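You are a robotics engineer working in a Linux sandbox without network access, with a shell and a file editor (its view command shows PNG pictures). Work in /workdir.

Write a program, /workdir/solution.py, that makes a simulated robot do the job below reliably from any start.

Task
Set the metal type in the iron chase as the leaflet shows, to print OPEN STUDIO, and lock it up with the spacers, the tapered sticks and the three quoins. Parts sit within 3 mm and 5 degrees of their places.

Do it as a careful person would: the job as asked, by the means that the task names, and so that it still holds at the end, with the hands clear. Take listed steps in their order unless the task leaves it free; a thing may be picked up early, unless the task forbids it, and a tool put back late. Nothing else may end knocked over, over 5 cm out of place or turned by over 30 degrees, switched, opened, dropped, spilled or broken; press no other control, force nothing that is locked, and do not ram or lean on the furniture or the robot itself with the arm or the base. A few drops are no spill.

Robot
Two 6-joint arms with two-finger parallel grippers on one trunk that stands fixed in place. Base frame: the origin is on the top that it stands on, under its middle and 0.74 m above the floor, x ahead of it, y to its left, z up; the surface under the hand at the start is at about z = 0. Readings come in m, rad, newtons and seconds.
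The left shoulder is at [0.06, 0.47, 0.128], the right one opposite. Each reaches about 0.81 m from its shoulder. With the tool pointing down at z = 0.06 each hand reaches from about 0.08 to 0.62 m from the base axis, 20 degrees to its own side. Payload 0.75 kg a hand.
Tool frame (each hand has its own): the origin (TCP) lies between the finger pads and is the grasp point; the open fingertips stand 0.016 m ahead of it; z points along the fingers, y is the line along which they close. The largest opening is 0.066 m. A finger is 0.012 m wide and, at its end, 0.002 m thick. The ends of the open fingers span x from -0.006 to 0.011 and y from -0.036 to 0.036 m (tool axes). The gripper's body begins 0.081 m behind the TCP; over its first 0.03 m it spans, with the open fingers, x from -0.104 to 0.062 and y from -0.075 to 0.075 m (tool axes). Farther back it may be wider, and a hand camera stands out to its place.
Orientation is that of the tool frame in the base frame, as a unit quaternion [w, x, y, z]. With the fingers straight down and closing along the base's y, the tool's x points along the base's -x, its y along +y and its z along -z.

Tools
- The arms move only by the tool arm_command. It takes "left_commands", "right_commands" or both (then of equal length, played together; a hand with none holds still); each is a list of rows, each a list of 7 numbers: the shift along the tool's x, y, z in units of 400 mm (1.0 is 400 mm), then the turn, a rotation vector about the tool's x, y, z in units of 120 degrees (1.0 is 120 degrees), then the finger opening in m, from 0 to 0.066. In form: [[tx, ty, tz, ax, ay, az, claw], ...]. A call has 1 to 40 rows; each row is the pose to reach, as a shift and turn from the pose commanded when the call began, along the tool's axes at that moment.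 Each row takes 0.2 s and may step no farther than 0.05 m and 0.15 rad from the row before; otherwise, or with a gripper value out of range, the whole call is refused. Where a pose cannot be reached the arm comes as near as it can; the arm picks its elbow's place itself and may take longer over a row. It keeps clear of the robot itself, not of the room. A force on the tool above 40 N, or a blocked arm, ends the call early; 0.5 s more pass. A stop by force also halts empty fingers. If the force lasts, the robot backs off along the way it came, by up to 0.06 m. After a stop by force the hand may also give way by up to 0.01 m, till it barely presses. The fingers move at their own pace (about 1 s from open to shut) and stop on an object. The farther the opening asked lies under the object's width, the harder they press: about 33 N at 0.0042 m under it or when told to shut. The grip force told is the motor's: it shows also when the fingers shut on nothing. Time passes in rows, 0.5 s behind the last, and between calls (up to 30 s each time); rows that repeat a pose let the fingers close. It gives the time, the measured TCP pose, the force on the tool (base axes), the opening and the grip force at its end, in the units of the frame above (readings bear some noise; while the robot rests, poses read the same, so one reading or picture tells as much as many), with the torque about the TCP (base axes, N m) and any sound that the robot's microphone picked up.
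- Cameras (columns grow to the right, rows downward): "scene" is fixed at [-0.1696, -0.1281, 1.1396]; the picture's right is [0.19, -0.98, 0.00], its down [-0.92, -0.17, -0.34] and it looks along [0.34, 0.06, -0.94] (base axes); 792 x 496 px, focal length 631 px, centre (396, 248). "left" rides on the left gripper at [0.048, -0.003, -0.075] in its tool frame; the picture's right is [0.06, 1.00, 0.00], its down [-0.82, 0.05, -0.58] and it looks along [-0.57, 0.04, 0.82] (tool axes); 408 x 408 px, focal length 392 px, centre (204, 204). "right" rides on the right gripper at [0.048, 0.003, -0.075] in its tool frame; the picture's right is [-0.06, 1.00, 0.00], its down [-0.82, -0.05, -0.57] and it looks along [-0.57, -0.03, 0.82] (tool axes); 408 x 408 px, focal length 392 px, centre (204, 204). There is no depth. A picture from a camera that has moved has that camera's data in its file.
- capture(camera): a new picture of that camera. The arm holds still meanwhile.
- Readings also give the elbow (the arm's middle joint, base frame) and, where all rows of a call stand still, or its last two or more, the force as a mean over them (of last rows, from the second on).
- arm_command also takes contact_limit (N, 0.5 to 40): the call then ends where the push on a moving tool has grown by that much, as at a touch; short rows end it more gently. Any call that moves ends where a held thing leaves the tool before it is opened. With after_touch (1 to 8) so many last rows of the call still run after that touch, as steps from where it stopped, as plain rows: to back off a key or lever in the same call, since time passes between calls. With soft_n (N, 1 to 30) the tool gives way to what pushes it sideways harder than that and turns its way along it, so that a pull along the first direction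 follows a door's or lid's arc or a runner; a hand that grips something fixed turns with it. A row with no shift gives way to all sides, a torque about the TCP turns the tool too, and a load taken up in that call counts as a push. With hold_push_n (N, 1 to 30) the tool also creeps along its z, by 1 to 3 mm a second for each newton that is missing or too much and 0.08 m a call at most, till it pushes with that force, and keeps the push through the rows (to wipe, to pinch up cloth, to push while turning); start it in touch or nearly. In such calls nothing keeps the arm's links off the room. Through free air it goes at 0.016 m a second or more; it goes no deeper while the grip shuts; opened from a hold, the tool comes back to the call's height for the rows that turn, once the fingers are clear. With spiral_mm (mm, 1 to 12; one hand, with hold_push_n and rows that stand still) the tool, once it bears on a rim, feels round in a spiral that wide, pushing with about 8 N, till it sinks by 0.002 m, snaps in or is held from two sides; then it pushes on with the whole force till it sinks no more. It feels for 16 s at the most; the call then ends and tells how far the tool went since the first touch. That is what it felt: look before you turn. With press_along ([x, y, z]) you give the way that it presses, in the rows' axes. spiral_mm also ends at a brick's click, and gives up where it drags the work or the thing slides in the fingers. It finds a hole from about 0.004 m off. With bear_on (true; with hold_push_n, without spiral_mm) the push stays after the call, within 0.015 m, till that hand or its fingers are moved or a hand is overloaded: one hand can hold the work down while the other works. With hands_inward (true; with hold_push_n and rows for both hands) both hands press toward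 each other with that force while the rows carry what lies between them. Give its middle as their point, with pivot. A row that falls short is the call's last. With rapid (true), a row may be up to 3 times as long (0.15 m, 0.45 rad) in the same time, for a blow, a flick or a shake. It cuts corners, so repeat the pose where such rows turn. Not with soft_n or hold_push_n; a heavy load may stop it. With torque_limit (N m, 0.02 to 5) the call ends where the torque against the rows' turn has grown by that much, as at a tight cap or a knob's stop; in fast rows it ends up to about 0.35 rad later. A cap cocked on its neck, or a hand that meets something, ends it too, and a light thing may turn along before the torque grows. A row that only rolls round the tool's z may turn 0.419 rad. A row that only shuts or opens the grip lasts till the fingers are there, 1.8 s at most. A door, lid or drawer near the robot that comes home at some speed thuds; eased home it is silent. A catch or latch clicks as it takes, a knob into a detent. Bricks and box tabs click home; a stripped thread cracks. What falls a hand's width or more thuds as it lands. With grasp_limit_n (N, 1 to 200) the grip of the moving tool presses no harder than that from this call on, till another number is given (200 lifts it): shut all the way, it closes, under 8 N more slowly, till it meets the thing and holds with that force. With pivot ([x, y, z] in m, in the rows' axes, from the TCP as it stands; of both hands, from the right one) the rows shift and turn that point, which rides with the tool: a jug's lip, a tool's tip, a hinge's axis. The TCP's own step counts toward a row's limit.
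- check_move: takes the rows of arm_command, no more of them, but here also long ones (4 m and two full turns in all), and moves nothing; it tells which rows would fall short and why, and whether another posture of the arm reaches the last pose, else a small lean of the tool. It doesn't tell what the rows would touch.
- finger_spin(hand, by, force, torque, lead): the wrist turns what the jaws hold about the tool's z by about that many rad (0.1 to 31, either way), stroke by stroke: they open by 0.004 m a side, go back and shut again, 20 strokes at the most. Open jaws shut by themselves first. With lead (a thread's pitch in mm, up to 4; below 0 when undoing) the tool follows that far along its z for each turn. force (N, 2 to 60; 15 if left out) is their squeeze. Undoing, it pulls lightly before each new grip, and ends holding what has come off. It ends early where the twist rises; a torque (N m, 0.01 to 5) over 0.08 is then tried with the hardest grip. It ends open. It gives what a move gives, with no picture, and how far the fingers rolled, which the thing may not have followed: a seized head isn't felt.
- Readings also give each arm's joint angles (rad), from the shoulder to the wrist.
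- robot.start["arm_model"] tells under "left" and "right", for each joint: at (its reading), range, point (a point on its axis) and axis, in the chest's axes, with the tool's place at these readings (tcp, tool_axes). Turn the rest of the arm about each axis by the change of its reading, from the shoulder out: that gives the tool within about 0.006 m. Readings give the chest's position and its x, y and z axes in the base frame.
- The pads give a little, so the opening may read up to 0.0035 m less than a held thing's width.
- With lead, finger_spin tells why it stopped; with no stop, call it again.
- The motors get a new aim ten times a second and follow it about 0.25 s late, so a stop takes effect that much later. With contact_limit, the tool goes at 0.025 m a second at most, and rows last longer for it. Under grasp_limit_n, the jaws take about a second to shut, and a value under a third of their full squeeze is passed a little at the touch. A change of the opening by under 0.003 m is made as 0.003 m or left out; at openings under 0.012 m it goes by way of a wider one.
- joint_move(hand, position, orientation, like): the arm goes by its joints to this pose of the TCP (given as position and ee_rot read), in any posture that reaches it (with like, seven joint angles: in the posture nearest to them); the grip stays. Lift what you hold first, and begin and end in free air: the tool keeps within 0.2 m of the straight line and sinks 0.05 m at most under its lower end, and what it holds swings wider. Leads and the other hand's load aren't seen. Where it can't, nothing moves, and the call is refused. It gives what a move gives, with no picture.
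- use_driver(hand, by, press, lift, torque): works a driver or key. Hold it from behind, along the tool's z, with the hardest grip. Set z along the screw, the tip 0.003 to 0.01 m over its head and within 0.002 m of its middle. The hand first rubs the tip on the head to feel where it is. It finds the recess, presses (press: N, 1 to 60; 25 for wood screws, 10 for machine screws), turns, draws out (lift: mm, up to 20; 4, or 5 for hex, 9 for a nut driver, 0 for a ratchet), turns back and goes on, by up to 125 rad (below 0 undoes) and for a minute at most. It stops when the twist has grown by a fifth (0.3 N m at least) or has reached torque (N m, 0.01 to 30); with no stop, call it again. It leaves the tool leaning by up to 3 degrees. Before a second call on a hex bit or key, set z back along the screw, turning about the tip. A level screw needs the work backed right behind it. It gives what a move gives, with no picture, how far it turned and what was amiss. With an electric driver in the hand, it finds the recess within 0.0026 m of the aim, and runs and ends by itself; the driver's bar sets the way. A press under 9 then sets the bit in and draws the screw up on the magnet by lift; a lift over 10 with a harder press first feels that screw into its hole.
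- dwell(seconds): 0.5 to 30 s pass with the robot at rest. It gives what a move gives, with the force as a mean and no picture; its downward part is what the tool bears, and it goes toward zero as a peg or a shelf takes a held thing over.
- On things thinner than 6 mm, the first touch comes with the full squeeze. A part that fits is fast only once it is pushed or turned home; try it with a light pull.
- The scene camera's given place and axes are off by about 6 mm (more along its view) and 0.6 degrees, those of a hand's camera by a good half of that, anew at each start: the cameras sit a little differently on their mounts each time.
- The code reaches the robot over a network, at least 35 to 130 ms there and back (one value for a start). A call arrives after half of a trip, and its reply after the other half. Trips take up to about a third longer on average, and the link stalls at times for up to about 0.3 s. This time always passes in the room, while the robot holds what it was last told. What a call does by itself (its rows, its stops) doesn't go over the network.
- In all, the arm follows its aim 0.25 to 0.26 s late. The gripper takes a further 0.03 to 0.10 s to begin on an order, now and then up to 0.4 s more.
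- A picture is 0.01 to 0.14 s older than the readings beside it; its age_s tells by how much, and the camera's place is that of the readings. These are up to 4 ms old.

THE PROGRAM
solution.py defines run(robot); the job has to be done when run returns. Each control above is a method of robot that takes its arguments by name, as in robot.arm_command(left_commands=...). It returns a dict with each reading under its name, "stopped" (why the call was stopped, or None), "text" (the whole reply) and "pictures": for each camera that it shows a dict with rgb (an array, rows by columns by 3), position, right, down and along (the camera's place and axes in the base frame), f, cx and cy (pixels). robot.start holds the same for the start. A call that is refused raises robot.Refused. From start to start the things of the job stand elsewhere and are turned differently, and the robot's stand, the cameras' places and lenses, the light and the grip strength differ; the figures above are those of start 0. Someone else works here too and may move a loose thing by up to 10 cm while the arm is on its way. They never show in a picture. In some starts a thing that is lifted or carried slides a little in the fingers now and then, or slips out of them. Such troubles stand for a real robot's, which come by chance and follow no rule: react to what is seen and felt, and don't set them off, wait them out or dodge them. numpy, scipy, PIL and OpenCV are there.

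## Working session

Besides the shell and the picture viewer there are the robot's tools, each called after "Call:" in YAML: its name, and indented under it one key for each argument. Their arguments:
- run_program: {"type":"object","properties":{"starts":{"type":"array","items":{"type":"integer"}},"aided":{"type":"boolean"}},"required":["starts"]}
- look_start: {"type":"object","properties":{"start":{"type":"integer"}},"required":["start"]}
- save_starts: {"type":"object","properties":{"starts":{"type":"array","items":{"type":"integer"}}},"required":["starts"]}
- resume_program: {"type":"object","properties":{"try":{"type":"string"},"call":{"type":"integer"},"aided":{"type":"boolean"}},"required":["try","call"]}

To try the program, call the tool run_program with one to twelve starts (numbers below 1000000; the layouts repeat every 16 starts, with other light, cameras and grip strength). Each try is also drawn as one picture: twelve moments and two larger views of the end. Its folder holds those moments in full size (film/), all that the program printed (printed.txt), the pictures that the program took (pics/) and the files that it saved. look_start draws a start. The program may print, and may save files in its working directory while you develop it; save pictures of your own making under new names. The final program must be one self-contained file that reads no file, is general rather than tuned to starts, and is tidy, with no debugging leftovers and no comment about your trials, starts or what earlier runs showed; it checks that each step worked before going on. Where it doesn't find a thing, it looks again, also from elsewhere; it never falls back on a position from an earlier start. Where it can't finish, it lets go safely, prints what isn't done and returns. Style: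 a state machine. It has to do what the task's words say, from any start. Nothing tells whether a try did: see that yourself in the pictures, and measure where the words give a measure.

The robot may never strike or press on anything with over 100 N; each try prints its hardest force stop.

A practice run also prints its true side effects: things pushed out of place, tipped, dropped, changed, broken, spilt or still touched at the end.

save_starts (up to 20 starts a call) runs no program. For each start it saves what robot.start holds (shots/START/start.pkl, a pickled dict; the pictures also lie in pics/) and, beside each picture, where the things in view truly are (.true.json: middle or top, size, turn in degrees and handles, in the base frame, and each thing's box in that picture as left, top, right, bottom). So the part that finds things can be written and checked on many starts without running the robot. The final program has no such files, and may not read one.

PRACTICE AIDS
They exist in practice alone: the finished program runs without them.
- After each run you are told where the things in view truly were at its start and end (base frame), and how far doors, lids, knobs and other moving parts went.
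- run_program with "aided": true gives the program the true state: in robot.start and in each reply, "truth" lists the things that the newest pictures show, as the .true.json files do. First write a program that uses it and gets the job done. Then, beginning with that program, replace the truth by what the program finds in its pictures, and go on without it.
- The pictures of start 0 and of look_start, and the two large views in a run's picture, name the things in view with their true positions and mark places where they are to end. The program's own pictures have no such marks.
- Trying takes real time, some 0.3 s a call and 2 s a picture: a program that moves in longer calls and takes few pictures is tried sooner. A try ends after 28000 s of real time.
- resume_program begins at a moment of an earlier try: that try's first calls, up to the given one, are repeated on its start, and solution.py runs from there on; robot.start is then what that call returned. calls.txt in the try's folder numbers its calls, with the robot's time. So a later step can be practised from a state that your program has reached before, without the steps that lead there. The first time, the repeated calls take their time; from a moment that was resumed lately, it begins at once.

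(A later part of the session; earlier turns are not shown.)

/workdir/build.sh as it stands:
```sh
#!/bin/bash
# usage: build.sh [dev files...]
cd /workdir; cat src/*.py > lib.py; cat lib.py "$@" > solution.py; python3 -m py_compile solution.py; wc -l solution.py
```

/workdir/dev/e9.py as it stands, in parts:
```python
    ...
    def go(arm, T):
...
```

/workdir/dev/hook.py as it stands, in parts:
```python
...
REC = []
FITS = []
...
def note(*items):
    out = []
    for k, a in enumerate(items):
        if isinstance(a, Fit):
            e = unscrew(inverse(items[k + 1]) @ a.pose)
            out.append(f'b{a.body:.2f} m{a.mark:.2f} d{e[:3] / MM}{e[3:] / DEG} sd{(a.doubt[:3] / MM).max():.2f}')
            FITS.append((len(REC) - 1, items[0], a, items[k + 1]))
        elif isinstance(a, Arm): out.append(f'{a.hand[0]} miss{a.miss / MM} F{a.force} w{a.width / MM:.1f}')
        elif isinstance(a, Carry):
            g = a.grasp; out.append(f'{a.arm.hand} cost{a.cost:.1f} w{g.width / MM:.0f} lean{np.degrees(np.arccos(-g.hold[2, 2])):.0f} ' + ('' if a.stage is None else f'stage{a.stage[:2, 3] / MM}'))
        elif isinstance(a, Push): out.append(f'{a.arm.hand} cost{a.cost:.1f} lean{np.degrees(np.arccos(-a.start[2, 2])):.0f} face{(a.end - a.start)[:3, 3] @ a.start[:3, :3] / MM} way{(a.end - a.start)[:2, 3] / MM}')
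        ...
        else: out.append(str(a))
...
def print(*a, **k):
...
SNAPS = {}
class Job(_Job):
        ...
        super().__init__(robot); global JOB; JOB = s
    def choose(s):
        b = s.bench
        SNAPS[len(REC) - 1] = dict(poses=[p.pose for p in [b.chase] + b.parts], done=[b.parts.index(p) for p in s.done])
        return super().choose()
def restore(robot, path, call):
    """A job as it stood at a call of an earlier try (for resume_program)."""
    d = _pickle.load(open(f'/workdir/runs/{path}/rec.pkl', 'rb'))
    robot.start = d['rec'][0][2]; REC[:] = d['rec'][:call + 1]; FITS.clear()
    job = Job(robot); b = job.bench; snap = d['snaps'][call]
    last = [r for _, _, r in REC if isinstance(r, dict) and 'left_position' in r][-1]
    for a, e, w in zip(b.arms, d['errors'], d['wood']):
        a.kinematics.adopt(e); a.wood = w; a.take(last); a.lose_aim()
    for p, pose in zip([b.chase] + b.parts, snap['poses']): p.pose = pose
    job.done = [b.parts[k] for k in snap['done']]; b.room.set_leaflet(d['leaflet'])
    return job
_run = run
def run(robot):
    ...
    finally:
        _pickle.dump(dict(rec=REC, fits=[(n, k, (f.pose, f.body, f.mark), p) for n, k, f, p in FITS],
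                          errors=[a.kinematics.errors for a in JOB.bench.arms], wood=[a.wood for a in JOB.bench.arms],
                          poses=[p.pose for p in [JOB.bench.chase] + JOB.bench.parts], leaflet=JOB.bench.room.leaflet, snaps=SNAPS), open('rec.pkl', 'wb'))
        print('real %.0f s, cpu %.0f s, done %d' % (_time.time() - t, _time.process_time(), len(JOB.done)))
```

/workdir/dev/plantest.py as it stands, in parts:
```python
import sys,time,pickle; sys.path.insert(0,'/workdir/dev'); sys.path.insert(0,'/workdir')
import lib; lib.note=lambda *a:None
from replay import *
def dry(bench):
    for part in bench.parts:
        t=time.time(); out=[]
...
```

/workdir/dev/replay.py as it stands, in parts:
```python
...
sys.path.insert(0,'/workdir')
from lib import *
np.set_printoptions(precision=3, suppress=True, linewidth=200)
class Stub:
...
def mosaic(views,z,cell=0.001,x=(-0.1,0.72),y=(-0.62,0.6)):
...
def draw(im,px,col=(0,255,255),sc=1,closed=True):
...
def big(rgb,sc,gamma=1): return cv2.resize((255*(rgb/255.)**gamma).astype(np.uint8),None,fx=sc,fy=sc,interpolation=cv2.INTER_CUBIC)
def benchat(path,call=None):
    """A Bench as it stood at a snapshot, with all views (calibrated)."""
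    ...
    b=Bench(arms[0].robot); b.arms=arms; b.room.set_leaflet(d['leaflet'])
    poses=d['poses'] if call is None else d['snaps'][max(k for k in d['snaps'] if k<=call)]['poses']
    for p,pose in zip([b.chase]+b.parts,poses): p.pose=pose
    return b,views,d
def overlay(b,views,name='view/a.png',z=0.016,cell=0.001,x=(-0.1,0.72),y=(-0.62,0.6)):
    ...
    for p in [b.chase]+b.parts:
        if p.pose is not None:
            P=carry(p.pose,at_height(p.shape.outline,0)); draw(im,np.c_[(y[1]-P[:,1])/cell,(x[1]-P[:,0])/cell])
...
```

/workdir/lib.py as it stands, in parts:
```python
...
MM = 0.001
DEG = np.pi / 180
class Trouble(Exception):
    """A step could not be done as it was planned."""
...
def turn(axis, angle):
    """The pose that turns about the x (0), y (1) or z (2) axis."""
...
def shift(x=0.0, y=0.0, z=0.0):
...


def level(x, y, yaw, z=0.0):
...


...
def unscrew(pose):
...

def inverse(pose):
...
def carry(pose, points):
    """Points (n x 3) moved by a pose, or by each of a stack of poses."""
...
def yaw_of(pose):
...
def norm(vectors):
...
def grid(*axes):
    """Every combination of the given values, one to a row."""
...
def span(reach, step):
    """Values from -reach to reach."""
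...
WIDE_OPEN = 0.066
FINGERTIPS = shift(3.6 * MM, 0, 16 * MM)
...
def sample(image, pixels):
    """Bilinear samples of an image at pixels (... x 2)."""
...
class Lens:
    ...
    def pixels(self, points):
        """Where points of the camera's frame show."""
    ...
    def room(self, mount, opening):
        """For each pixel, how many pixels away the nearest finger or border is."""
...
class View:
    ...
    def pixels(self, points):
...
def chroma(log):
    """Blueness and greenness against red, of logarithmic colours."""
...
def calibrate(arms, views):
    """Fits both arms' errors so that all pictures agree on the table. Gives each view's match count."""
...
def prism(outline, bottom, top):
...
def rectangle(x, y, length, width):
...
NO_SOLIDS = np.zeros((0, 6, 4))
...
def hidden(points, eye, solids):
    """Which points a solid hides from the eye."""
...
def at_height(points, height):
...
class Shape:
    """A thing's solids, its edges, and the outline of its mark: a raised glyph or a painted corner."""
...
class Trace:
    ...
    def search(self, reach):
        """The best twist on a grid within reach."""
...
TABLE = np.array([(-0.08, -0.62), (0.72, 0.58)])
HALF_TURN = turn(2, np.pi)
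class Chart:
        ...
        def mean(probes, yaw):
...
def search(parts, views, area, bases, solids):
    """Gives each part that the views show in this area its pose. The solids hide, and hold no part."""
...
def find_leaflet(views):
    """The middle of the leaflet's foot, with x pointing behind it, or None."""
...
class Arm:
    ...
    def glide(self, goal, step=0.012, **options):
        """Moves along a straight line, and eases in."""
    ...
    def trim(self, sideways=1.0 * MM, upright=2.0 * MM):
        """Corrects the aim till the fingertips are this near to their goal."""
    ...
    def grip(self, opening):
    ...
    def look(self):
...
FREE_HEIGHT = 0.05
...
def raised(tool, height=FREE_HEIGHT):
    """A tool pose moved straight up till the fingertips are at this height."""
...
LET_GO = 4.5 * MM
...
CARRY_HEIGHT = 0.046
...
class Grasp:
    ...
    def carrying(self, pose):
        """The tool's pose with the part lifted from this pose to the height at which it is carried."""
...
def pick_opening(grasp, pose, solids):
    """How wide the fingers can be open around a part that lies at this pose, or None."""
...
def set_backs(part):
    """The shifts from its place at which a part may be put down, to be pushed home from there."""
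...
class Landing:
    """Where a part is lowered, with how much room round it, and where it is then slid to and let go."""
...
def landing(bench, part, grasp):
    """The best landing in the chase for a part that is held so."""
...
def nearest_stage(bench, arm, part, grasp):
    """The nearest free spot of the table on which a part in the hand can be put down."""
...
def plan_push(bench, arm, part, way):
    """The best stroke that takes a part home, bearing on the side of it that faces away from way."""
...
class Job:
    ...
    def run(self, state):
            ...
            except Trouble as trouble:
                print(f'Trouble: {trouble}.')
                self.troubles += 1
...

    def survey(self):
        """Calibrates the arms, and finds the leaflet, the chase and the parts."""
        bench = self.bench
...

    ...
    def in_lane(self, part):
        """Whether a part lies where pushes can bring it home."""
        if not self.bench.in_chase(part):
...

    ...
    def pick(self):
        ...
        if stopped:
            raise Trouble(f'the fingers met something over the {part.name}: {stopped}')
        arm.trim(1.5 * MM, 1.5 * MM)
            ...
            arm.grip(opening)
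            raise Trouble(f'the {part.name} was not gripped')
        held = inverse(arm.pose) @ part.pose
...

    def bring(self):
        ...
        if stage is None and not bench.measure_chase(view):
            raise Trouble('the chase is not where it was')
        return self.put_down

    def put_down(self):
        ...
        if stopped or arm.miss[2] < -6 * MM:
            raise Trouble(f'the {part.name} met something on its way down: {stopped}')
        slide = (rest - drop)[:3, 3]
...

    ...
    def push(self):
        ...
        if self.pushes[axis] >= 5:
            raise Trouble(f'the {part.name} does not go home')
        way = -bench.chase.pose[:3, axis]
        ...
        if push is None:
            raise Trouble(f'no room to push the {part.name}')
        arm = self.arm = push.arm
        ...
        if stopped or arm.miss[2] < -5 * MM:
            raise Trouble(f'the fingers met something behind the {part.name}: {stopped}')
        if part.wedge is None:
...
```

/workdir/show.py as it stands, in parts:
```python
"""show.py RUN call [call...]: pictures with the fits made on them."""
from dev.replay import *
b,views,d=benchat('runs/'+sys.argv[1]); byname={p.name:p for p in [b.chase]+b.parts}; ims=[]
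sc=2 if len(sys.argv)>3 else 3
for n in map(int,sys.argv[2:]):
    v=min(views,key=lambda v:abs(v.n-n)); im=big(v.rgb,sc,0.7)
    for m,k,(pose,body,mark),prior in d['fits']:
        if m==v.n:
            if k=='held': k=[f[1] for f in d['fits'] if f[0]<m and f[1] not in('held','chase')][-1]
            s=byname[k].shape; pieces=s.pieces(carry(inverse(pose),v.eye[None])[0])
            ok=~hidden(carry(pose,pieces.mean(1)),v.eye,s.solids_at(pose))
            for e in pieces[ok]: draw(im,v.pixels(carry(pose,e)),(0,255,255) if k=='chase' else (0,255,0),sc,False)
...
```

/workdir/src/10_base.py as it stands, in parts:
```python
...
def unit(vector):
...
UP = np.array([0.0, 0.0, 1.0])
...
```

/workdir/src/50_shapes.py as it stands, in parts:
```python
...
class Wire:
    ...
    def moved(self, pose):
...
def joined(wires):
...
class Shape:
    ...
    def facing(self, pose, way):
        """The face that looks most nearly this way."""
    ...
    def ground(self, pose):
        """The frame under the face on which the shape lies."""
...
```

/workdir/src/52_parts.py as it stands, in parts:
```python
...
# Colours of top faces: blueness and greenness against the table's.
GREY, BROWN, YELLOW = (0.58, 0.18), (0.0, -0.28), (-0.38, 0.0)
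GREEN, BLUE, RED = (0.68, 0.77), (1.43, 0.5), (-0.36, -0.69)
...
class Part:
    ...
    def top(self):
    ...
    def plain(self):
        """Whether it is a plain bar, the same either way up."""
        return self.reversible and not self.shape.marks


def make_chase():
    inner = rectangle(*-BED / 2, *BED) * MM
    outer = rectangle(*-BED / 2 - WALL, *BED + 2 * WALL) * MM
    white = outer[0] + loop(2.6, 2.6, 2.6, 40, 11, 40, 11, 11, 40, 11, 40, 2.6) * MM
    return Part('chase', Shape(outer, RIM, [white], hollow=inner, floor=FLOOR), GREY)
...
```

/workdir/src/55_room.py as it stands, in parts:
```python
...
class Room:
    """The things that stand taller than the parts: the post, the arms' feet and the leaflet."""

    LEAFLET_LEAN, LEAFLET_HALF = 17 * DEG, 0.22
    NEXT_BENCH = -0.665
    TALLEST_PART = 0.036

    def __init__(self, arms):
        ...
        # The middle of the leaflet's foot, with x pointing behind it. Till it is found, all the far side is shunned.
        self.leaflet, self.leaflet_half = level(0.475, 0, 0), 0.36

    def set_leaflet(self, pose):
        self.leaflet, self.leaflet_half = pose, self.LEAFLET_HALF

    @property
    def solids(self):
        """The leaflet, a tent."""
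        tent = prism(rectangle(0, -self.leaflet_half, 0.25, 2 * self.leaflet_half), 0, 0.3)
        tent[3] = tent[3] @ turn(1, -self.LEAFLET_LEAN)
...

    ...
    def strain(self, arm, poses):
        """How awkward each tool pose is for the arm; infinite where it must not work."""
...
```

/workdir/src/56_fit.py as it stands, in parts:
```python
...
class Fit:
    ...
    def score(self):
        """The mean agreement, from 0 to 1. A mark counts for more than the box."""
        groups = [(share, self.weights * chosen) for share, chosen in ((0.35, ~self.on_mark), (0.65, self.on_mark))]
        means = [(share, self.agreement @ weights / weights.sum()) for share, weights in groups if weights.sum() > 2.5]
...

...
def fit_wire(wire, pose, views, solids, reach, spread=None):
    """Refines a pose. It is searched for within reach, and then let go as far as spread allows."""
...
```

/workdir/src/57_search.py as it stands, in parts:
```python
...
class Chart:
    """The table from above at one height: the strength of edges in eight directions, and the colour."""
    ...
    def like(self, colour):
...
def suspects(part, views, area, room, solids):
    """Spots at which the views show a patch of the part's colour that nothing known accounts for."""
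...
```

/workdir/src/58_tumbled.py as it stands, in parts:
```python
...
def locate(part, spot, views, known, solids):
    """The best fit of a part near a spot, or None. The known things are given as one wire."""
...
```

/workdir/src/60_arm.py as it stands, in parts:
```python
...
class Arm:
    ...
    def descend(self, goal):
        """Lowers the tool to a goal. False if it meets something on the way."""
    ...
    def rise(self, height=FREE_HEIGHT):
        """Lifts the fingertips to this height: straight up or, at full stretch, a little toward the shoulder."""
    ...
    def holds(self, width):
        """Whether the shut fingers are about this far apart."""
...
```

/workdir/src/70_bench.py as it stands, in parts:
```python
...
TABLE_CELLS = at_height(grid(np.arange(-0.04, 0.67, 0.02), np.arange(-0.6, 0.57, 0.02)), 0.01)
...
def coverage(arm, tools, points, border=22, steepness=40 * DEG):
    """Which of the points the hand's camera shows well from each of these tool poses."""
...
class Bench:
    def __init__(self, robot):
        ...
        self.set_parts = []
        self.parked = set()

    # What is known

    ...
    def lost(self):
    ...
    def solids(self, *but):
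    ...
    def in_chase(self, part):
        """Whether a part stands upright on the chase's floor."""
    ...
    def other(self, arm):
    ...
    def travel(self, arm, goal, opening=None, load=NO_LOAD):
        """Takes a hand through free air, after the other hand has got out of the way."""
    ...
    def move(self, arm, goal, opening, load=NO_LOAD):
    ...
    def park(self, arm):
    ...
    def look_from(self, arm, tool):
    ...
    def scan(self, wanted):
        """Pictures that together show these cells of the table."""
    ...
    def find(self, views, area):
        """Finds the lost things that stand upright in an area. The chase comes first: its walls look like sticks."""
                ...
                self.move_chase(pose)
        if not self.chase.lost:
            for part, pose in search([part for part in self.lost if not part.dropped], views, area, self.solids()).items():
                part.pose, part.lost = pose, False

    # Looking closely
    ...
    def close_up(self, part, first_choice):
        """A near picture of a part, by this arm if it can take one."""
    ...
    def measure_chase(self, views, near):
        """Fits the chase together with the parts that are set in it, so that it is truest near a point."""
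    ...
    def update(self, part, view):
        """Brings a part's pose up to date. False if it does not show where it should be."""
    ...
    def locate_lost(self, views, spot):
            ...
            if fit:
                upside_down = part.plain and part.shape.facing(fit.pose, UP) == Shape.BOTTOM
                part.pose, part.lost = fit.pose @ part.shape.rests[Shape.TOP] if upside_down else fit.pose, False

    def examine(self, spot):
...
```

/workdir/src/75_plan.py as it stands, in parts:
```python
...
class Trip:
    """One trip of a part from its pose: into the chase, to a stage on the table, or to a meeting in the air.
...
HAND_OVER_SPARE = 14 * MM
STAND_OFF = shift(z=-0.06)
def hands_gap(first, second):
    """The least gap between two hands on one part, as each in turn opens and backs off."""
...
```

```bash
cd /workdir; cat > src/80_job.py <<'EOF'
# ---------------------------------------------------------------------------------------------
# The state machine. Each state is a method that returns the next one
# ---------------------------------------------------------------------------------------------

@dataclass
class Step:
    """A part to be brought home. A quoin is tightened in several steps, each leaving less slack."""
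    part: Part
    slack: float = 0.0
    pushes: list = field(default_factory=lambda: [0, 0])
    troubles: int = 0


class Job:
    # How far a part may lag behind its goal, by the number of pushes that it has had.
    LAGS = np.array([0.9, 0.9, 2.0, 2.0, 2.6, 2.6]) * MM
    QUOIN_LAGS = np.array([-0.8, -0.6, -0.3, 0.5, 1.5, 2.6]) * MM
    LOOSE, SNUG = np.inf, 3 * MM
    MOST_TROUBLES = 7

    def __init__(self, robot):
        self.bench = bench = Bench(robot)
        self.failures = (Trouble, robot.Refused)
        quoins = [part for part in bench.parts if part.wedge]
        # All quoins go in before any is tight, or the first would pinch the type with gaps left in it.
        self.steps = [Step(part, self.LOOSE if part.wedge else 0.0) for part in bench.parts]
        self.steps += [Step(quoin, slack) for slack in (self.SNUG, 0.0) for quoin in quoins]
        self.step = self.steps[0]
        self.arm, self.trip, self.holding = bench.arms[0], None, False
        self.doubtful_spot = None
        self.proofs = 0
        self.giving_up = False

    @property
    def part(self):
        return self.step.part

    def run(self, state):
        while state:
            try:
                state = state()
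            except self.failures as trouble:
                print(f'Trouble: {trouble}.')
                self.step.troubles += 1
                self.giving_up |= self.step.troubles >= self.MOST_TROUBLES
                state = self.recover if self.step.troubles < self.MOST_TROUBLES + 2 else self.finish

    # Finding things

    def survey(self):
        """Calibrates the arms, and finds the leaflet, the chase and the parts."""
        bench = self.bench
        views = [view for arm in bench.arms for view in bench.survey(arm)]
        matches = calibrate(bench.arms, views)
        note('matches', matches)
        for arm in bench.arms:
            if sum(count > 10 for view, count in zip(views, matches) if view.arm is arm) < 6:
                raise Trouble(f'the {arm.hand} arm could not be calibrated')
        for look_more in (False, True):
            if look_more and (bench.lost or not bench.room.leaflet_found):
                views += bench.scan(~np.any([coverage(view.arm, view.tool, TABLE_CELLS, 40) for view in views], 0))
            if not bench.room.leaflet_found:
                bench.room.set_leaflet(find_leaflet(views))
            bench.find(views, TABLE)
        bench.surveyed = True
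        return self.choose

    def seek(self):
        """Looks for a lost thing: first round about where it was, then all over the table."""
        bench, thing = self.bench, self.bench.lost[0]
        for reach in (0.14, 1.0):
            area = np.clip(thing.pose[:2, 3] + np.array([[-reach], [reach]]) * 1.3, *TABLE)
            views = bench.scan(norm(TABLE_CELLS - thing.pose[:3, 3]) < reach)
            bench.find(views, TABLE if thing is bench.chase else area)
            if thing.lost and thing is not bench.chase:
                bed = carry(bench.chase.pose, at_height(grid(span(0.04, 0.04), span(0.06, 0.06))[::2], 0))
                spots = suspects(thing, views, area, bench.room, bench.solids())
                for spot in spots + [spot for spot in bed if norm(spot - thing.pose[:3, 3]) < reach]:
                    if thing.lost:
                        bench.examine(spot)
            if not thing.lost:
                return self.choose
        self.step.troubles += 2
        raise Trouble(f'the {thing.name} is nowhere to be seen')

    def examine(self):
        """Looks from all sides at the spot where something went amiss."""
        spot, self.doubtful_spot = self.doubtful_spot, None
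        self.bench.examine(spot)
        return self.choose

    def choose(self):
        """Takes up the next step of the leaflet, and decides what its part needs."""
        bench = self.bench
        if self.giving_up:
            return self.finish
        if not bench.surveyed:
            return self.survey
        if self.doubtful_spot is not None:
            return self.examine
        if bench.lost:
            return self.seek
        waiting = [step.part for step in self.steps]
        self.steps[:0] = [Step(part, troubles=self.step.troubles + 1) for part in bench.parts
                          if part not in bench.set_parts + waiting]
        if not self.steps:
            return self.prove
        self.step = self.steps[0]
        if self.in_lane(self.part):
            return self.inspect
        self.trip = (plan_carry if self.part.upright else plan_hand_over)(bench, self.part)
        self.arm, self.part.pose = self.trip.arm, self.trip.pose
        note('plan', self.part.name, self.trip)
        return self.pick

    def in_lane(self, part):
        """Whether a part lies where pushes can bring it home."""
        bench = self.bench
        if not bench.in_chase(part):
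            return False
        if part.reversible and abs(yaw_of(inverse(bench.chase.pose) @ part.pose)) > np.pi / 2:
            part.pose = part.pose @ HALF_TURN
        askew = abs(yaw_of(inverse(bench.chase.pose) @ part.pose))
        return askew < 15 * DEG and norm(set_backs(part)[:, :2] - bench.offsets(part).mean(0)).min() < 6 * MM

    # Carrying

    def pick(self):
        """Measures the part from just above it, and grips it."""
        bench, arm, part, grasp = self.bench, self.arm, self.part, self.trip.grasp
        up = part.shape.ground(part.pose)[:3, 2]
        view = bench.look_from(arm, raised(part.pose @ grasp.hold, max(0.055, part.top + 0.02), up))
        if not bench.update(part, view):
            raise Trouble(f'the {part.name} is not where it was')
        opening = pick_opening(grasp, part.pose, bench.solids(part))
        if opening is None or np.isinf(grasp.strain(bench, arm, part.pose)):
            raise Trouble(f'the {part.name} cannot be gripped as planned')
        tool = part.pose @ grasp.hold
        arm.glide(raised(tool, max(0.037, part.top + 6 * MM), up), opening=opening)
        arm.trim(1.2 * MM)
        if not arm.descend(tool):
            raise Trouble(f'the fingers met something over the {part.name}')
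        arm.trim(1.5 * MM, 1.5 * MM)
        arm.grip(0)
        note('grip', arm, float(grasp.width))
        # A spacer is nearly as high as it is wide. After a fall only the grip tells surely how it lies.
        other_width = np.sort(part.shape.size)[:2].sum() - grasp.width
        rolled = part.plain and part.dropped and abs(arm.width + PAD_GIVE - other_width) < abs(arm.width + PAD_GIVE - grasp.width)
        if not arm.holds(grasp.width):
            arm.grip(opening)
            raise Trouble(f'the {part.name} was not gripped')
        if rolled:
            arm.grip(opening)
            arm.rise(max(FREE_HEIGHT, part.top + 0.01))
            quarter = turn(int(np.argmax(part.shape.size)), np.pi / 2)
            part.lay(part.pose @ shift(*part.shape.middle) @ quarter @ shift(*-part.shape.middle))
            self.step.troubles += 1
            return self.choose
        held = inverse(arm.pose) @ part.pose
        held[1, 3] = inverse(grasp.hold)[1, 3]
        self.trip.grasp, self.holding = replace(grasp, hold=inverse(held)), True
        return self.lift

    def check_grip(self):
        if not self.arm.holds(self.trip.grasp.width):
            raise Trouble(f'the {self.part.name} has slipped')

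    def lift(self):
        arm, part, grasp = self.arm, self.part, self.trip.grasp
        arm.rise((grasp.carrying(part.pose) @ FINGERTIPS)[2, 3])
        self.check_grip()
        return self.bring if self.trip.meeting is None else self.hand_over

    def hand_over(self):
        """Passes a tumbled part to the other hand, which takes it from above its top."""
        bench, giver, trip = self.bench, self.arm, self.trip
        taker, take = bench.other(giver), trip.take_over
        bench.travel(giver, trip.meeting @ trip.grasp.hold, load=trip.grasp.load)
        giver.trim(1.5 * MM, 1.5 * MM)
        tool = giver.pose @ inverse(trip.grasp.hold) @ take.hold
        self.check_grip()
        bench.move(taker, tool @ STAND_OFF, take.width + HAND_OVER_SPARE)
        taker.glide(tool @ shift(z=-0.03))
        taker.trim(1.2 * MM, 1.2 * MM)
        note('meet', giver, taker)
        taken = False
        if not taker.glide(tool, contact_limit=35):
            taker.grip(0)
            taken = taker.holds(take.width)
        note('taken', taken, giver, taker, float(take.width))
        leaving, width = (giver, trip.grasp.width) if taken else (taker, take.width)
        leaving.grip(width + HAND_OVER_SPARE)
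        if taken:
            self.arm, self.trip = taker, Trip(taker, take, trip.meeting, 0)
        leaving.glide(leaving.goal @ STAND_OFF)
        if not taken:
            raise Trouble(f'the {self.part.name} could not be handed over')
        self.check_grip()
        self.trip.stage = nearest_stage(bench, taker, self.part, take)
        return self.bring

    def bring(self):
        """Carries the part over its goal, and looks whether it has slid in the fingers."""
        bench, arm, part, grasp, stage = self.bench, self.arm, self.part, self.trip.grasp, self.trip.stage
        bench.travel(arm, grasp.carrying(landing(bench, part, grasp).drop if stage is None else stage), load=grasp.load)
        self.check_grip()
        view = arm.look()
        closing = np.abs(grasp.hold[:3, 1]).round()
        reach = np.r_[(1 - closing) * 5 * MM, closing * min(8 * MM / part.shape.radius, 14 * DEG)]
        expected = view.tool @ inverse(grasp.hold)
        fit = fit_wire(part.shape.wire, expected, [view], NO_SOLIDS, reach, np.r_[[MM] * 3, DEG, DEG, 2 * DEG] + reach / 4)
        note('held', fit, expected, arm)
        slid = unscrew(inverse(expected) @ fit.pose)[:3] * (1 - closing)
        if fit.score > 0.45 and norm(slid) > 3.5 * MM:
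            self.trip.grasp = replace(grasp, hold=shift(*-slid) @ grasp.hold)
        part.pose = view.tool @ inverse(self.trip.grasp.hold)
        if stage is None:
            bench.measure_chase([view], (bench.chase.pose @ part.place)[:3, 3])
        return self.put_down

    def put_down(self):
        """Lowers the part where it has room, slides it toward its place and lets it go."""
        bench, arm, part, grasp, stage = self.bench, self.arm, self.part, self.trip.grasp, self.trip.stage
        spot = landing(bench, part, grasp) if stage is None else Landing(stage, stage)
        note('room', float(spot.room / MM), float(np.degrees(yaw_of(inverse(spot.rest) @ spot.drop))))
        arm.glide(shift(z=Room.TALLEST_PART - CARRY_HEIGHT) @ grasp.carrying(spot.drop))
        arm.trim(0.9 * MM)
        self.check_grip()
        note('over', arm)
        down = arm.descend(shift(z=2 * MM) @ spot.drop @ grasp.hold)
        note('down', arm)
        self.check_grip()
        if down:
            slide = (spot.rest - spot.drop)[:3, 3]
            beyond = slide / max(norm(slide), MM) * 1.5 * MM * (part.wedge is None)
            arm.glide(shift(*beyond + 1.5 * MM * UP) @ spot.rest @ grasp.hold, step=5 * MM)
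        elif stage is None:
            raise Trouble(f'the {part.name} met something on its way down')
        arm.grip(grasp.width + LET_GO)
        self.holding, part.pose = False, spot.rest
        arm.rise(max(FREE_HEIGHT, part.top + 0.01))
        if not down:
            raise Trouble(f'the {part.name} did not come down on the bare table')
        return self.inspect if stage is None else self.choose

    # Bringing a part home

    def inspect(self):
        """Measures the part in the chase."""
        bench, part = self.bench, self.part
        view = bench.close_up(part, self.arm)
        self.arm, self.trip = view.arm, None
        if bench.measure_chase([view], part.pose[:3, 3]).score < 0.4:
            raise Trouble('the chase is not where it was')
        if not bench.update(part, view):
            raise Trouble(f'the {part.name} does not show in the chase')
        note('offset', bench.offsets(part))
        return self.judge if self.in_lane(part) else self.choose

    def lags(self):
        """How far the part still lies behind its goal down the page and to the right, less what is allowed."""
        step, offsets = self.step, self.bench.offsets(self.part)
        counts = np.minimum(step.pushes, len(self.LAGS) - 1)
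        if not step.part.wedge:
            return offsets.max(0) - self.LAGS[counts]
        allowed = self.LAGS[counts] + step.slack + MM if step.slack else self.QUOIN_LAGS[counts]
        return np.where(np.array(step.part.wedge) > 0, offsets.mean(0) - allowed, -1.0)

    def judge(self):
        """Ends the step if its part is home."""
        bench, step, part = self.bench, self.step, self.part
        if self.lags().max() > 0:
            return self.push
        self.steps.pop(0)
        if not step.slack:
            part.pose = part.pose if part.wedge else bench.chase.pose @ part.place
            bench.set_parts.append(part)
        return self.choose

    def push(self):
        """Pushes the part with the shut fingers, the way in which it lags most."""
        bench, step, part = self.bench, self.step, self.part
        axis = int(np.argmax(self.lags()))
        step.pushes[axis] += 1
        if step.pushes[axis] > len(self.LAGS):
            raise Trouble(f'the {part.name} does not go home')
        way, aside = -bench.chase.pose[:3, axis], -bench.chase.pose[:3, 1 - axis]
        goal = bench.chase.pose @ shift(*np.multiply(part.wedge or (0, 0), step.slack)) @ part.place
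        plans = [plan_push(bench, arm, part, way, goal) for arm in bench.arms]
        push = min(filter(None, plans), key=lambda push: push.cost + 2 * (push.arm is not self.arm), default=None)
        if push is None:
            step.pushes[axis] = max(step.pushes[axis], len(self.LAGS) - 1)
            if self.lags()[axis] > 0:
                raise Trouble(f'no room to push the {part.name}')
            return self.judge
        arm = self.arm = push.arm
        note('push', axis, push)
        bench.travel(arm, raised(push.start, 0.04), 0)
        arm.trim(0.9 * MM)
        behind = arm.descend(push.start)
        note('behind', arm)
        if not behind:
            raise Trouble(f'the fingers met something behind the {part.name}')
        # The arm is soft: it presses by aiming beyond the goal. A short side is also wiped into its corner.
        beyond = 1.5 * MM * step.pushes[axis] * way
        if not part.wedge:
            beyond += 3.5 * MM * way + 2.5 * MM * aside * (part.shape.size[1 - axis] < 0.05)
        arm.glide(shift(*beyond) @ push.end, step=4 * MM)
        reached = (arm.pose @ FINGERTIPS - push.end @ FINGERTIPS)[:3, 3] @ way
        note('pushed', arm, float(-reached / MM))
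        part.pose = shift(*(push.end - push.touch)[:3, 3] + way * min(0, reached + MM)) @ part.pose
        arm.glide(shift(*way * (reached - 3 * MM)) @ push.end)
        arm.rise()
        return self.inspect

    def prove(self):
        """Looks over the locked forme. A part that has strayed is taken up again."""
        bench = self.bench
        self.proofs += 1
        for spot in carry(bench.chase.pose, np.array([(0, -0.045, 0.02), (0, 0.045, 0.02)])):
            bench.examine(spot)
        return self.choose if len(bench.set_parts) < len(bench.parts) and self.proofs < 3 else self.finish

    # When something goes wrong

    def recover(self):
        """Gets the hand clear. A part that it still holds goes back on the table."""
        bench, arm, part, trip = self.bench, self.arm, self.part, self.trip
        if self.holding:
            part.pose = arm.pose @ inverse(trip.grasp.hold)
            if arm.width < 4 * MM:
                self.holding, part.lost, part.dropped = False, True, True
        if trip and not part.lost:
            part.mishaps.append((trip.arm, trip.grasp.hold))
        if self.doubtful_spot is None and bench.surveyed:
            self.doubtful_spot = part.pose[:3, 3]
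        if min(self.step.pushes) >= 0 and max(self.step.pushes) > len(self.LAGS):
            self.step.pushes = [0, 0]
        arm.rise(0.07)
        if not self.holding:
            self.trip = None
            return self.choose
        grasp = replace(trip.grasp, width=arm.width + PAD_GIVE)
        self.trip = Trip(arm, grasp, part.pose, 0, nearest_stage(bench, arm, part, grasp))
        return self.bring

    def finish(self):
        """Lets go of anything still held, clears the hands and tells what is not done."""
        bench, arm = self.bench, self.arm
        try:
            if self.holding:
                arm.descend(shift(z=6 * MM - (arm.goal @ FINGERTIPS)[2, 3]) @ arm.goal)
                arm.grip(min(arm.width + 2 * LET_GO, WIDE_OPEN))
            arm.rise(0.07)
            for arm in (arm, bench.other(arm)):
                bench.park(arm)
        except self.failures as trouble:
            print(f'The hands are not clear: {trouble}.')
        undone = [part.name for part in bench.parts if part not in bench.set_parts]
        print('Not done: ' + ', '.join(undone) + '.' if undone else 'The forme is set and locked up.')


def run(robot):
    job = Job(robot)
    job.run(job.choose)
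EOF
python3 - <<'EOF'
p='/workdir/src/80_job.py'; s=open(p).read()
s=s.replace("if min(self.step.pushes) >= 0 and max(self.step.pushes)","if max(self.step.pushes)")
open(p,'w').write(s)
p='/workdir/src/70_bench.py'; s=open(p).read()
s=s.replace("        self.parked = set()\n","        self.parked = set()\n        self.surveyed = False\n")
s=s.replace('''                upside_down = part.plain and part.shape.facing(fit.pose, UP) == Shape.BOTTOM
                part.pose, part.lost = fit.pose @ part.shape.rests[Shape.TOP] if upside_down else fit.pose, False
''','''                part.lay(fit.pose)
''')
s=s.replace("part.pose, part.lost = pose, False","part.lay(pose)")
s=s.replace('''        if not self.chase.lost:
            for part, pose in search([part for part in self.lost if not part.dropped], views, area, self.solids()).items():
''','''        if not self.chase.lost:
            wanted = [part for part in self.lost if not part.dropped]
            for part, pose in search(wanted, views, area, self.solids()).items():
''')
open(p,'w').write(s)
p='/workdir/src/52_parts.py'; s=open(p).read()
s=s.replace('''        return self.reversible and not self.shape.marks
''','''        return self.reversible and not self.shape.marks

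    def lay(self, pose):
        """Notes where the part has been found."""
        upside_down = self.shape.facing(pose, UP) == Shape.BOTTOM
        self.pose, self.lost = pose @ self.shape.rests[Shape.TOP] if upside_down and self.plain else pose, False
''')
open(p,'w').write(s)
p='/workdir/src/55_room.py'; s=open(p).read()
s=s.replace('''        self.leaflet, self.leaflet_half = level(0.475, 0, 0), 0.36

    def set_leaflet(self, pose):
        self.leaflet, self.leaflet_half = pose, self.LEAFLET_HALF
''','''        self.leaflet, self.leaflet_found = level(0.475, 0, 0), False

    def set_leaflet(self, pose):
        if pose is not None:
            self.leaflet, self.leaflet_found = pose, True
''')
s=s.replace("        tent = prism(rectangle(0, -self.leaflet_half, 0.25, 2 * self.leaflet_half), 0, 0.3)","        half = 0.22 if self.leaflet_found else 0.36\n        tent = prism(rectangle(0, -half, 0.25, 2 * half), 0, 0.3)")
s=s.replace("    LEAFLET_LEAN, LEAFLET_HALF = 17 * DEG, 0.22\n","    LEAFLET_LEAN = 17 * DEG\n")
open(p,'w').write(s)

p='/workdir/dev/hook.py'; s=open(p).read()
s=s.replace("""out.append(f'b{a.body:.2f} m{a.mark:.2f} d{e[:3] / MM}{e[3:] / DEG} sd{(a.doubt[:3] / MM).max():.2f}')""","""out.append(f's{a.score:.2f} n{a.shown:.0f} d{e[:3] / MM}{e[3:] / DEG}')""")
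s=s.replace("FITS.append((len(REC) - 1, items[0], a, items[k + 1]))","FITS.append((len(REC) - 1, items[0] if items[0] != 'held' else JOB.part.name, a, JOB.bench.chase.pose if items[0] == 'chase' else None, items[k + 1]))")
s=s.replace("isinstance(a, Carry)","isinstance(a, Trip)")
s=s.replace("""f'stage{a.stage[:2, 3] / MM}'))""","""f'stage{a.stage[:2, 3] / MM}') + ('' if a.meeting is None else f'MEET{a.meeting[:3, 3] / MM} take w{a.take_over.width / MM:.0f} angle{np.degrees(np.arccos(g.hold[:3, 2] @ a.take_over.hold[:3, 2])):.0f} gap{hands_gap(g, a.take_over) / MM:.1f}'))""")
a=s.index("    def choose(s):"); b=s.index("def restore")
s=s[:a]+'''    def choose(s):
        b = s.bench
        SNAPS[len(REC) - 1] = dict(poses=[p.pose for p in [b.chase] + b.parts], done=[b.parts.index(p) for p in b.set_parts], lost=[p.lost for p in [b.chase] + b.parts],
                                   dropped=[p.dropped for p in [b.chase] + b.parts], steps=[(b.parts.index(t.part), t.slack) for t in s.steps], spot=s.doubtful_spot)
        return super().choose()
def apply_snap(b, snap):
    for k, (p, pose) in enumerate(zip([b.chase] + b.parts, snap['poses'])):
        p.lost = snap['lost'][k] if 'lost' in snap else pose is None
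        p.dropped = snap['dropped'][k] if 'dropped' in snap else pose is None
        if pose is not None: p.pose = pose
    b.set_parts = [b.parts[k] for k in snap['done']]; b.surveyed = True
'''+s[b:]
s=s.replace('''    for p, pose in zip([b.chase] + b.parts, snap['poses']): p.pose = pose
    job.done = [b.parts[k] for k in snap['done']]; b.room.set_leaflet(d['leaflet'])
''','''    apply_snap(b, snap); b.room.set_leaflet(d['leaflet']); job.doubtful_spot = snap.get('spot')
    job.steps = [Step(b.parts[k], slack) for k, slack in snap['steps']] if 'steps' in snap else [t for t in job.steps if t.part not in b.set_parts]
    if job.steps: job.step = job.steps[0]
''')
s=s.replace("fits=[(n, k, (f.pose, f.body, f.mark), p) for n, k, f, p in FITS]","fits=[(n, k, f.pose if c is None else f.pose @ inverse(p) @ c) for n, k, f, c, p in FITS]")
s=s.replace("len(JOB.done)","len(JOB.bench.set_parts)")
open(p,'w').write(s)

p='/workdir/dev/replay.py'; s=open(p).read()
s=s.replace("from lib import *\n","import lib\nlib.note=lambda *a:None\nfrom lib import *\n")
s=s.replace('''    poses=d['poses'] if call is None else d['snaps'][max(k for k in d['snaps'] if k<=call)]['poses']
    for p,pose in zip([b.chase]+b.parts,poses): p.pose=pose
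''','''    snap=d['snaps'][max(k for k in d['snaps'] if k<=(call or 1e9))]
    for k,(p,pose) in enumerate(zip([b.chase]+b.parts,snap['poses'] if call else d['poses'])):
        p.lost=snap['lost'][k] if 'lost' in snap else pose is None
        if pose is not None: p.pose=pose
    b.set_parts=[b.parts[k] for k in snap['done']]
''')
s=s.replace("if p.pose is not None:","if not p.lost:")
s+='''def drawwire(im,v,shape,pose,col=(0,255,0),sc=1):
    pieces=shape.wire.pieces(carry(inverse(pose),v.eye[None])[0])
    ok=~hidden(carry(pose,pieces.mean(1)),v.eye,shape.wire.solids@inverse(pose))
    for e in pieces[ok]: draw(im,v.pixels(carry(pose,e)),col,sc,False)
def sheet(ims,cols=3,name='view/a.png'):
    ims=list(ims); cols=min(cols,len(ims))
    while len(ims)%cols: ims.append(ims[0]*0)
    cv2.imwrite(name,np.vstack([np.hstack(ims[k:k+cols]) for k in range(0,len(ims),cols)])[...,::-1])
def crop(im,centre,half):
    x,y=np.round(centre).astype(int); return np.pad(im,((half*4,half*4),(half*4,half*4),(0,0)))[np.clip(y,0,len(im))+3*half:np.clip(y,0,len(im))+5*half,np.clip(x,0,len(im))+3*half:np.clip(x,0,len(im))+5*half].copy()
'''
open(p,'w').write(s)
open('/workdir/show.py','w').write('''"""show.py RUN call [call...]: pictures with the fits made on them."""
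from dev.replay import *
b,views,d=benchat('runs/'+sys.argv[1]); byname={p.name:p for p in [b.chase]+b.parts}; ims=[]
sc=1.2 if len(sys.argv)>4 else 1.8
for n in map(int,sys.argv[2:]):
    v=min(views,key=lambda v:abs(v.n-n)); im=big(v.rgb,sc,0.7)
    for m,k,pose in d['fits']:
        if m==v.n: drawwire(im,v,byname[k].shape,pose,(0,255,255) if k=='chase' else (0,255,0),sc)
    cv2.putText(im,str(v.n),(5,20),0,0.7,(255,255,255),2); ims.append(im)
sheet(ims,3)
''')
EOF
./build.sh dev/hook.py; python3 -m pyflakes lib.py 2>/dev/null | grep -v "'note'" | head
cat > t.py <<'EOF'
from dev.replay import *
import time
lib.note=lambda *a: print(*[x for x in a if not isinstance(x,(Fit,np.ndarray))]) if a[0]=='locate' else None
ims=[]
for run,call,name in (('019_start6',462,'I block'),('017_start2',400,'thin strip')):
    b,views,d=benchat('runs/'+run,call+20)
    part=[p for p in b.lost][0]; print(part.name)
    prev=[s['poses'] for k,s in d['snaps'].items() if k<call][-1]
    tr=[v for v in views if v.n>call][:6]
    print([ (v.n,v.eye.round(2).tolist()) for v in tr])
    known=joined([t.shape.wire.moved(t.pose) for t in b.known()])
    sp=suspects(part,tr,TABLE,b.room,b.solids()); print(np.round(sp,3))
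    spot=sp[0]+(0.02,-0.02,0)
    vs=[v for v in tr if sample(v.room,v.pixels(sp[0][None]))[0]>20][:3]
    t=time.time(); fit=locate(part,spot,vs,known,b.solids()); print(time.time()-t, fit and (fit.score,fit.shown,fit.pose[:3,3]))
    for v in vs:
        im=big(v.rgb,2,0.7)
        if fit: drawwire(im,v,part.shape,fit.pose,sc=2)
        ims.append(crop(im,v.pixels(sp[0])*2,200))
sheet(ims)
EOF
python3 t.py
```

```text
2484 solution.py
I block
[(465, [0.25, 0.14, 0.23]), (467, [0.28, 0.17, 0.23]), (469, [0.36, 0.12, 0.23]), (471, [0.28, 0.08, 0.23]), (475, [0.31, -0.43, 0.24]), (477, [0.28, -0.29, 0.24])]
[[ 0.195  0.145  0.01 ]
 [ 0.504 -0.229  0.01 ]]
locate I block [(0, 24, np.float64(0.6)), (2, 23, np.float64(0.6)), (0, 15, np.float64(0.53)), (3, 15, np.float64(0.51)), (2, 15, np.float64(0.53)), (4, 11, np.float64(0.61))]
2.5655460357666016 (np.float64(0.6013166860158694), np.float64(86.87486994719515), array([0.183, 0.15 , 0.01 ]))
thin strip
[(403, [0.36, -0.31, 0.24]), (405, [0.38, -0.32, 0.24]), (407, [0.39, -0.35, 0.24]), (409, [0.47, -0.47, 0.24]), (411, [0.34, -0.13, 0.24]), (413, [0.18, -0.21, 0.24])]
[[ 0.004 -0.068  0.01 ]
 [ 0.214 -0.068  0.01 ]
 [ 0.496 -0.242  0.01 ]
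 [ 0.382 -0.178  0.01 ]
 [ 0.183  0.086  0.01 ]]
locate thin strip [(4, -1, np.float64(0.33)), (5, -1, np.float64(0.33)), (4, -1, np.float64(0.33)), (5, -1, np.float64(0.32)), (4, -2, np.float64(0.25)), (5, -2, np.float64(0.25))]
1.1464264392852783 None
```

View /workdir/view/a.png

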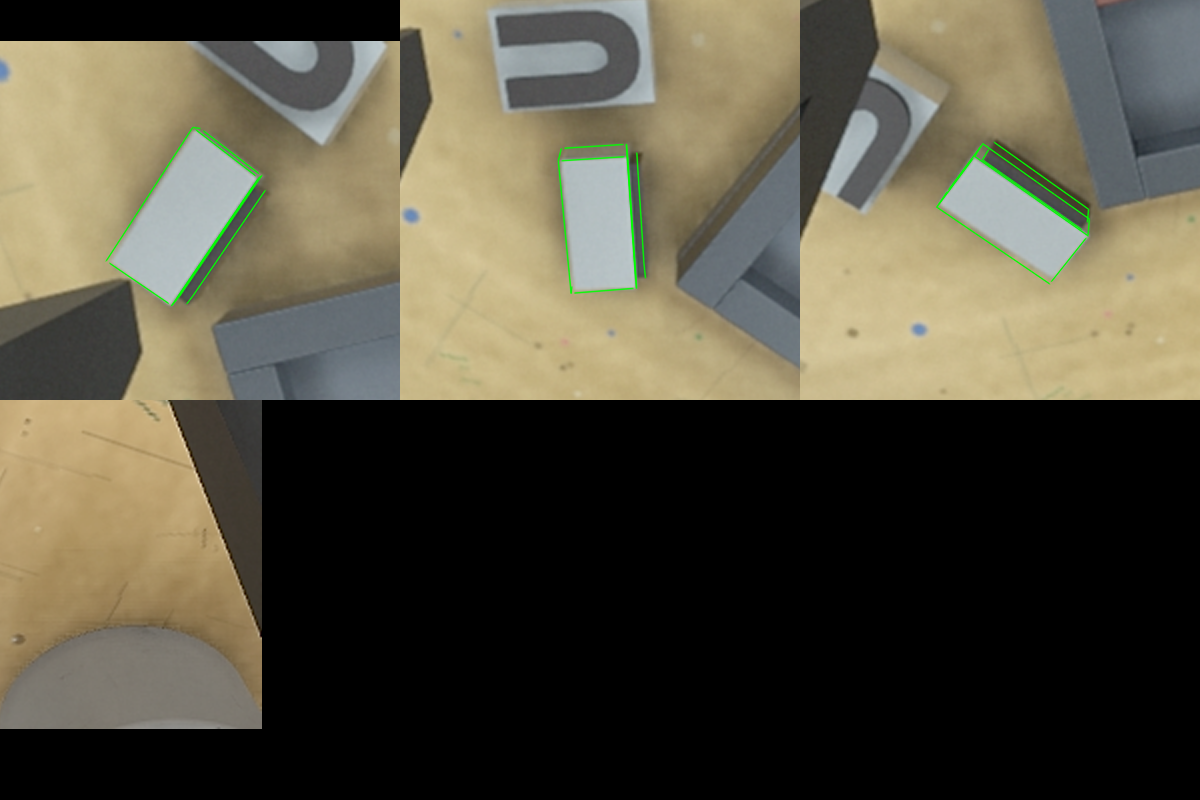

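```bash
cd /workdir; python3 - <<'EOF'
p='src/56_fit.py'; s=open(p).read()
a=s.index("        groups = [(share"); b=s.index("    @property\n    def evidence")
s=s[:a]+'''        weights = self.weights * np.where(self.on_mark, 1.6, 1)
        return float(self.agreement @ weights / (weights.sum() + 1))

'''+s[b:]
open(p,'w').write(s)
EOF
./build.sh dev/hook.py
cat > dev/surv.py <<'EOF'
from dev.replay import *
import time,resource
for run in sys.argv[1:]:
    b,views,d=benchat('runs/'+run,1000); first=d['snaps'][min(k for k in d['snaps'] if k>3)]['poses']
    vs=views[:28]; m=calibrate(b.arms,vs); sc=[]
    lib.note=lambda *a: sc.append((round(a[-1],2),a[1] if a[0]=='found' else a[0]))
    b.set_parts=[]
    for p in [b.chase]+b.parts: p.lost=True; p.pose=shift(.3)
    t=time.time(); find_leaflet(vs); b.find(vs,TABLE); bad=[]
    for p in b.known():
        e=min(norm(carry(p.pose-q@f,p.shape.corners)).max() for o,q in zip([b.chase]+b.parts,first) if o.name==p.name and q is not None for f in [np.eye(4)]+[HALF_TURN]*p.reversible)
        if e>2.5*MM: bad.append((p.name,round(e/MM)))
    print(run,[int(sum(k>10 for v,k in zip(vs,m) if v.arm is a)) for a in b.arms],'lost',[p.name for p in b.lost],'bad',bad,sorted(sc)[:3],sc[:2],round(time.time()-t),resource.getrusage(0).ru_maxrss//1000,flush=True)
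EOF
(python3 -m dev.surv 017_start1 017_start2 017_start4 019_start3 019_start5 019_start6 019_start7 > /tmp/a.txt 2>&1 &  python3 -m dev.surv 019_start8 019_start10 019_start12 019_start13 019_start14 019_start15 >/tmp/b.txt 2>&1; wait); cat /tmp/a.txt /tmp/b.txt
cat > t.py <<'EOF'
from dev.replay import *
b,views,d=benchat('runs/017_start2',420); part=b.lost[0]
tr=[v for v in views if v.n>400][:5]
area=np.array([(0.1,-0.55),(0.6,0.0)])
ch=Chart(tr,0.01,area,b.solids())
im=mosaic(tr,0.01,0.0015,area[:,0],area[:,1]); like=np.uint8(ch.like(part.colour))[::-1,::-1]; e=np.uint8(np.max(ch.edges,0))[::-1,::-1]
h,w=min(im.shape[0],like.shape[0]),min(im.shape[1],like.shape[1])
sheet([im[:h,:w],np.dstack([like]*3)[:h,:w],np.dstack([e]*3)[:h,:w]])
EOF
python3 t.py
```

```text
2483 solution.py
017_start1 [13, 14] lost [] bad [('short stick', 5)] [(0.69, 'short stick'), (0.77, 'I block'), (0.78, 'star block')] [(0.81, 'leaflet'), (0.88, 'chase')] 22 923
017_start2 [11, 12] lost [] bad [] [(0.76, 'E block'), (0.8, 'I block'), (0.8, 'N block')] [(0.92, 'leaflet'), (0.89, 'chase')] 23 1362
017_start4 [13, 12] lost ['star block', 'thin strip'] bad [] [(0.69, 'leaflet'), (0.79, 'I block'), (0.79, 'short stick')] [(0.69, 'leaflet'), (0.9, 'chase')] 20 1591
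019_start3 [12, 14] lost [] bad [] [(0.7, 'leaflet'), (0.76, 'long stick'), (0.77, 'thin strip')] [(0.7, 'leaflet'), (0.86, 'chase')] 21 1744
Traceback (most recent call last):
  File "/workdir/dev/surv.py", line 11, in <module>
    e=min(norm(carry(p.pose-q@f,p.shape.corners)).max() for o,q in zip([b.chase]+b.parts,first) if o.name==p.name and q is not None for f in [np.eye(4)]+[HALF_TURN]*p.reversible)
ValueError: min() iterable argument is empty
019_start8 [14, 13] lost [] bad [] [(0.74, 'S block'), (0.76, 'I block'), (0.78, 'short stick')] [(0.79, 'leaflet'), (0.88, 'chase')] 21 817
019_start10 [12, 13] lost ['D block'] bad [] [(0.76, 'blue quoin'), (0.79, 'I block'), (0.79, 'short stick')] [(0.85, 'leaflet'), (0.87, 'chase')] 24 1569
019_start12 [14, 14] lost [] bad [] [(0.71, 'leaflet'), (0.77, 'I block'), (0.83, 'star block')] [(0.71, 'leaflet'), (0.9, 'chase')] 21 1569
019_start13 [10, 10] lost ['thin strip'] bad [] [(0.77, 'short spacer'), (0.78, 'E block'), (0.78, 'N block')] [(0.8, 'leaflet'), (0.8, 'chase')] 22 1569
019_start14 [13, 14] lost [] bad [] [(0.75, 'I block'), (0.79, 'S block'), (0.8, 'star block')] [(0.83, 'leaflet'), (0.88, 'chase')] 20 1648
019_start15 [14, 14] lost ['star block'] bad [] [(0.74, 'short stick'), (0.75, 'P block'), (0.81, 'long stick')] [(0.88, 'leaflet'), (0.87, 'chase')] 15 1648
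```

View /workdir/view/a.png

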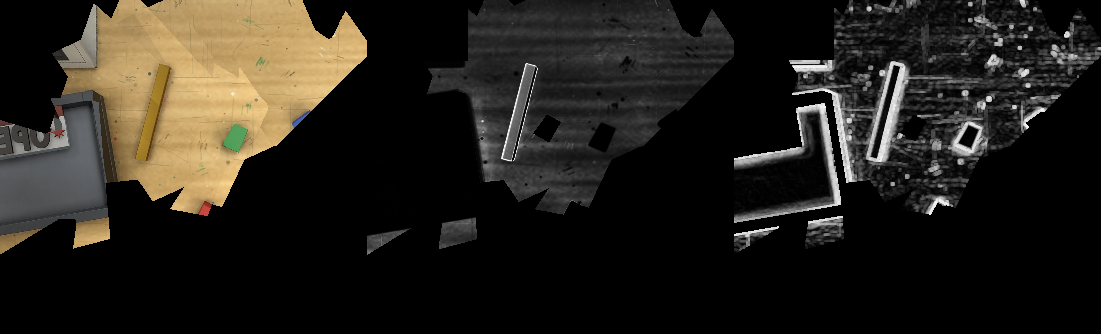

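```bash
cd /workdir; cat > t.py <<'EOF'
from dev.replay import *
import collections
C=collections.defaultdict(list)
for run in '017_start1 017_start2 017_start4 019_start3 019_start5 019_start7 019_start10 019_start12 019_start13 019_start14'.split():
    b,views,d=benchat('runs/'+run,1000); first=d['snaps'][min(k for k in d['snaps'] if k>3)]['poses']
    for p,q in zip(b.parts,first[1:]):
        if q is None or (p.shape.marks and p.name!='I block'): continue
        for face in range(5):
            pts=p.shape.corners[Shape.FACES[face]]; pts=carry(q,0.75*pts.mean(0)+0.25*pts); n=q[:3,:3]@p.shape.box[face,:3]
            for v in views[:28]:
                px=v.pixels(pts)
                if sample(v.room,px).min()>8 and unit(v.eye-pts.mean(0))@n>(0.8 if face==4 else 0.5) and norm(v.eye-pts.mean(0))<0.33:
                    C[p.name,face==4].append(np.median(chroma(sample(v.log,px))-v.arm.wood,0))
    del b,views,d
for k,v in sorted(C.items()): v=np.array(v); print(k,len(v),np.percentile(v[:,0],[5,50,95]).round(2),np.percentile(v[:,1],[5,50,95]).round(2))
EOF
python3 t.py
```

```text
('I block', False) 4 [-0.01  0.03  0.07] [-0.02 -0.01  0.  ]
('I block', True) 12 [0.45 0.52 0.55] [0.09 0.13 0.15]
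('blue quoin', False) 4 [1.19 1.28 1.35] [0.39 0.42 0.45]
('blue quoin', True) 8 [1.41 1.44 1.53] [0.49 0.5  0.56]
('green quoin', False) 2 [0.36 0.41 0.47] [0.67 0.7  0.74]
('green quoin', True) 11 [0.65 0.67 0.68] [0.75 0.76 0.82]
('long spacer', False) 3 [-0.31 -0.29 -0.27] [-0.39 -0.37 -0.37]
('long spacer', True) 8 [-0.11 -0.04  0.03] [-0.34 -0.3  -0.26]
('long stick', False) 5 [0.06 0.12 0.15] [0.02 0.04 0.04]
('long stick', True) 7 [0.65 0.67 0.68] [0.21 0.22 0.23]
('red quoin', False) 5 [-0.79 -0.78 -0.73] [-0.89 -0.85 -0.84]
('red quoin', True) 13 [-0.44 -0.35 -0.27] [-0.74 -0.67 -0.6 ]
('short spacer', False) 2 [-0.35 -0.33 -0.32] [-0.43 -0.41 -0.39]
('short spacer', True) 10 [-0.06 -0.01  0.05] [-0.32 -0.28 -0.24]
('short stick', False) 3 [0.04 0.11 0.18] [0.01 0.03 0.05]
('short stick', True) 8 [0.65 0.66 0.68] [0.22 0.23 0.23]
('thin strip', False) 2 [-1.66 -1.63 -1.61] [-0.29 -0.29 -0.28]
('thin strip', True) 7 [-0.73 -0.61 -0.23] [-0.09 -0.05  0.07]
```

```bash
cd /workdir; sed -i 's/GREY, BROWN, YELLOW = (0.58, 0.18), (0.0, -0.28), (-0.38, 0.0)/GREY, BROWN, YELLOW = (0.58, 0.18), (-0.03, -0.29), (-0.53, -0.04)/' src/52_parts.py; ./build.sh dev/hook.py
cat > dev/sum.sh <<'EOF'
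#!/bin/bash
# short digest of run logs
for r in "$@"; do echo "== $r: pushes $(grep -ac ' push ' $r/log.txt) stages $(grep -ac 'stage\[' $r/log.txt) quoins $(grep -a -A1 'quoin s' $r/log.txt | grep -a offset | sed 's/.*mean//; s/ max.*//' | tr -s ' ' | tail -${Q:-6} | tr -d '\n')"; grep -a "PRINT\|EXTRA\|locate\|MEET\|taken\|REFUSED" $r/log.txt | grep -av "PRINT real\|forme is set" | cut -c1-${W:-150} | uniq -f1 | head -${N:-10}; done
EOF
```

```text
2483 solution.py
```

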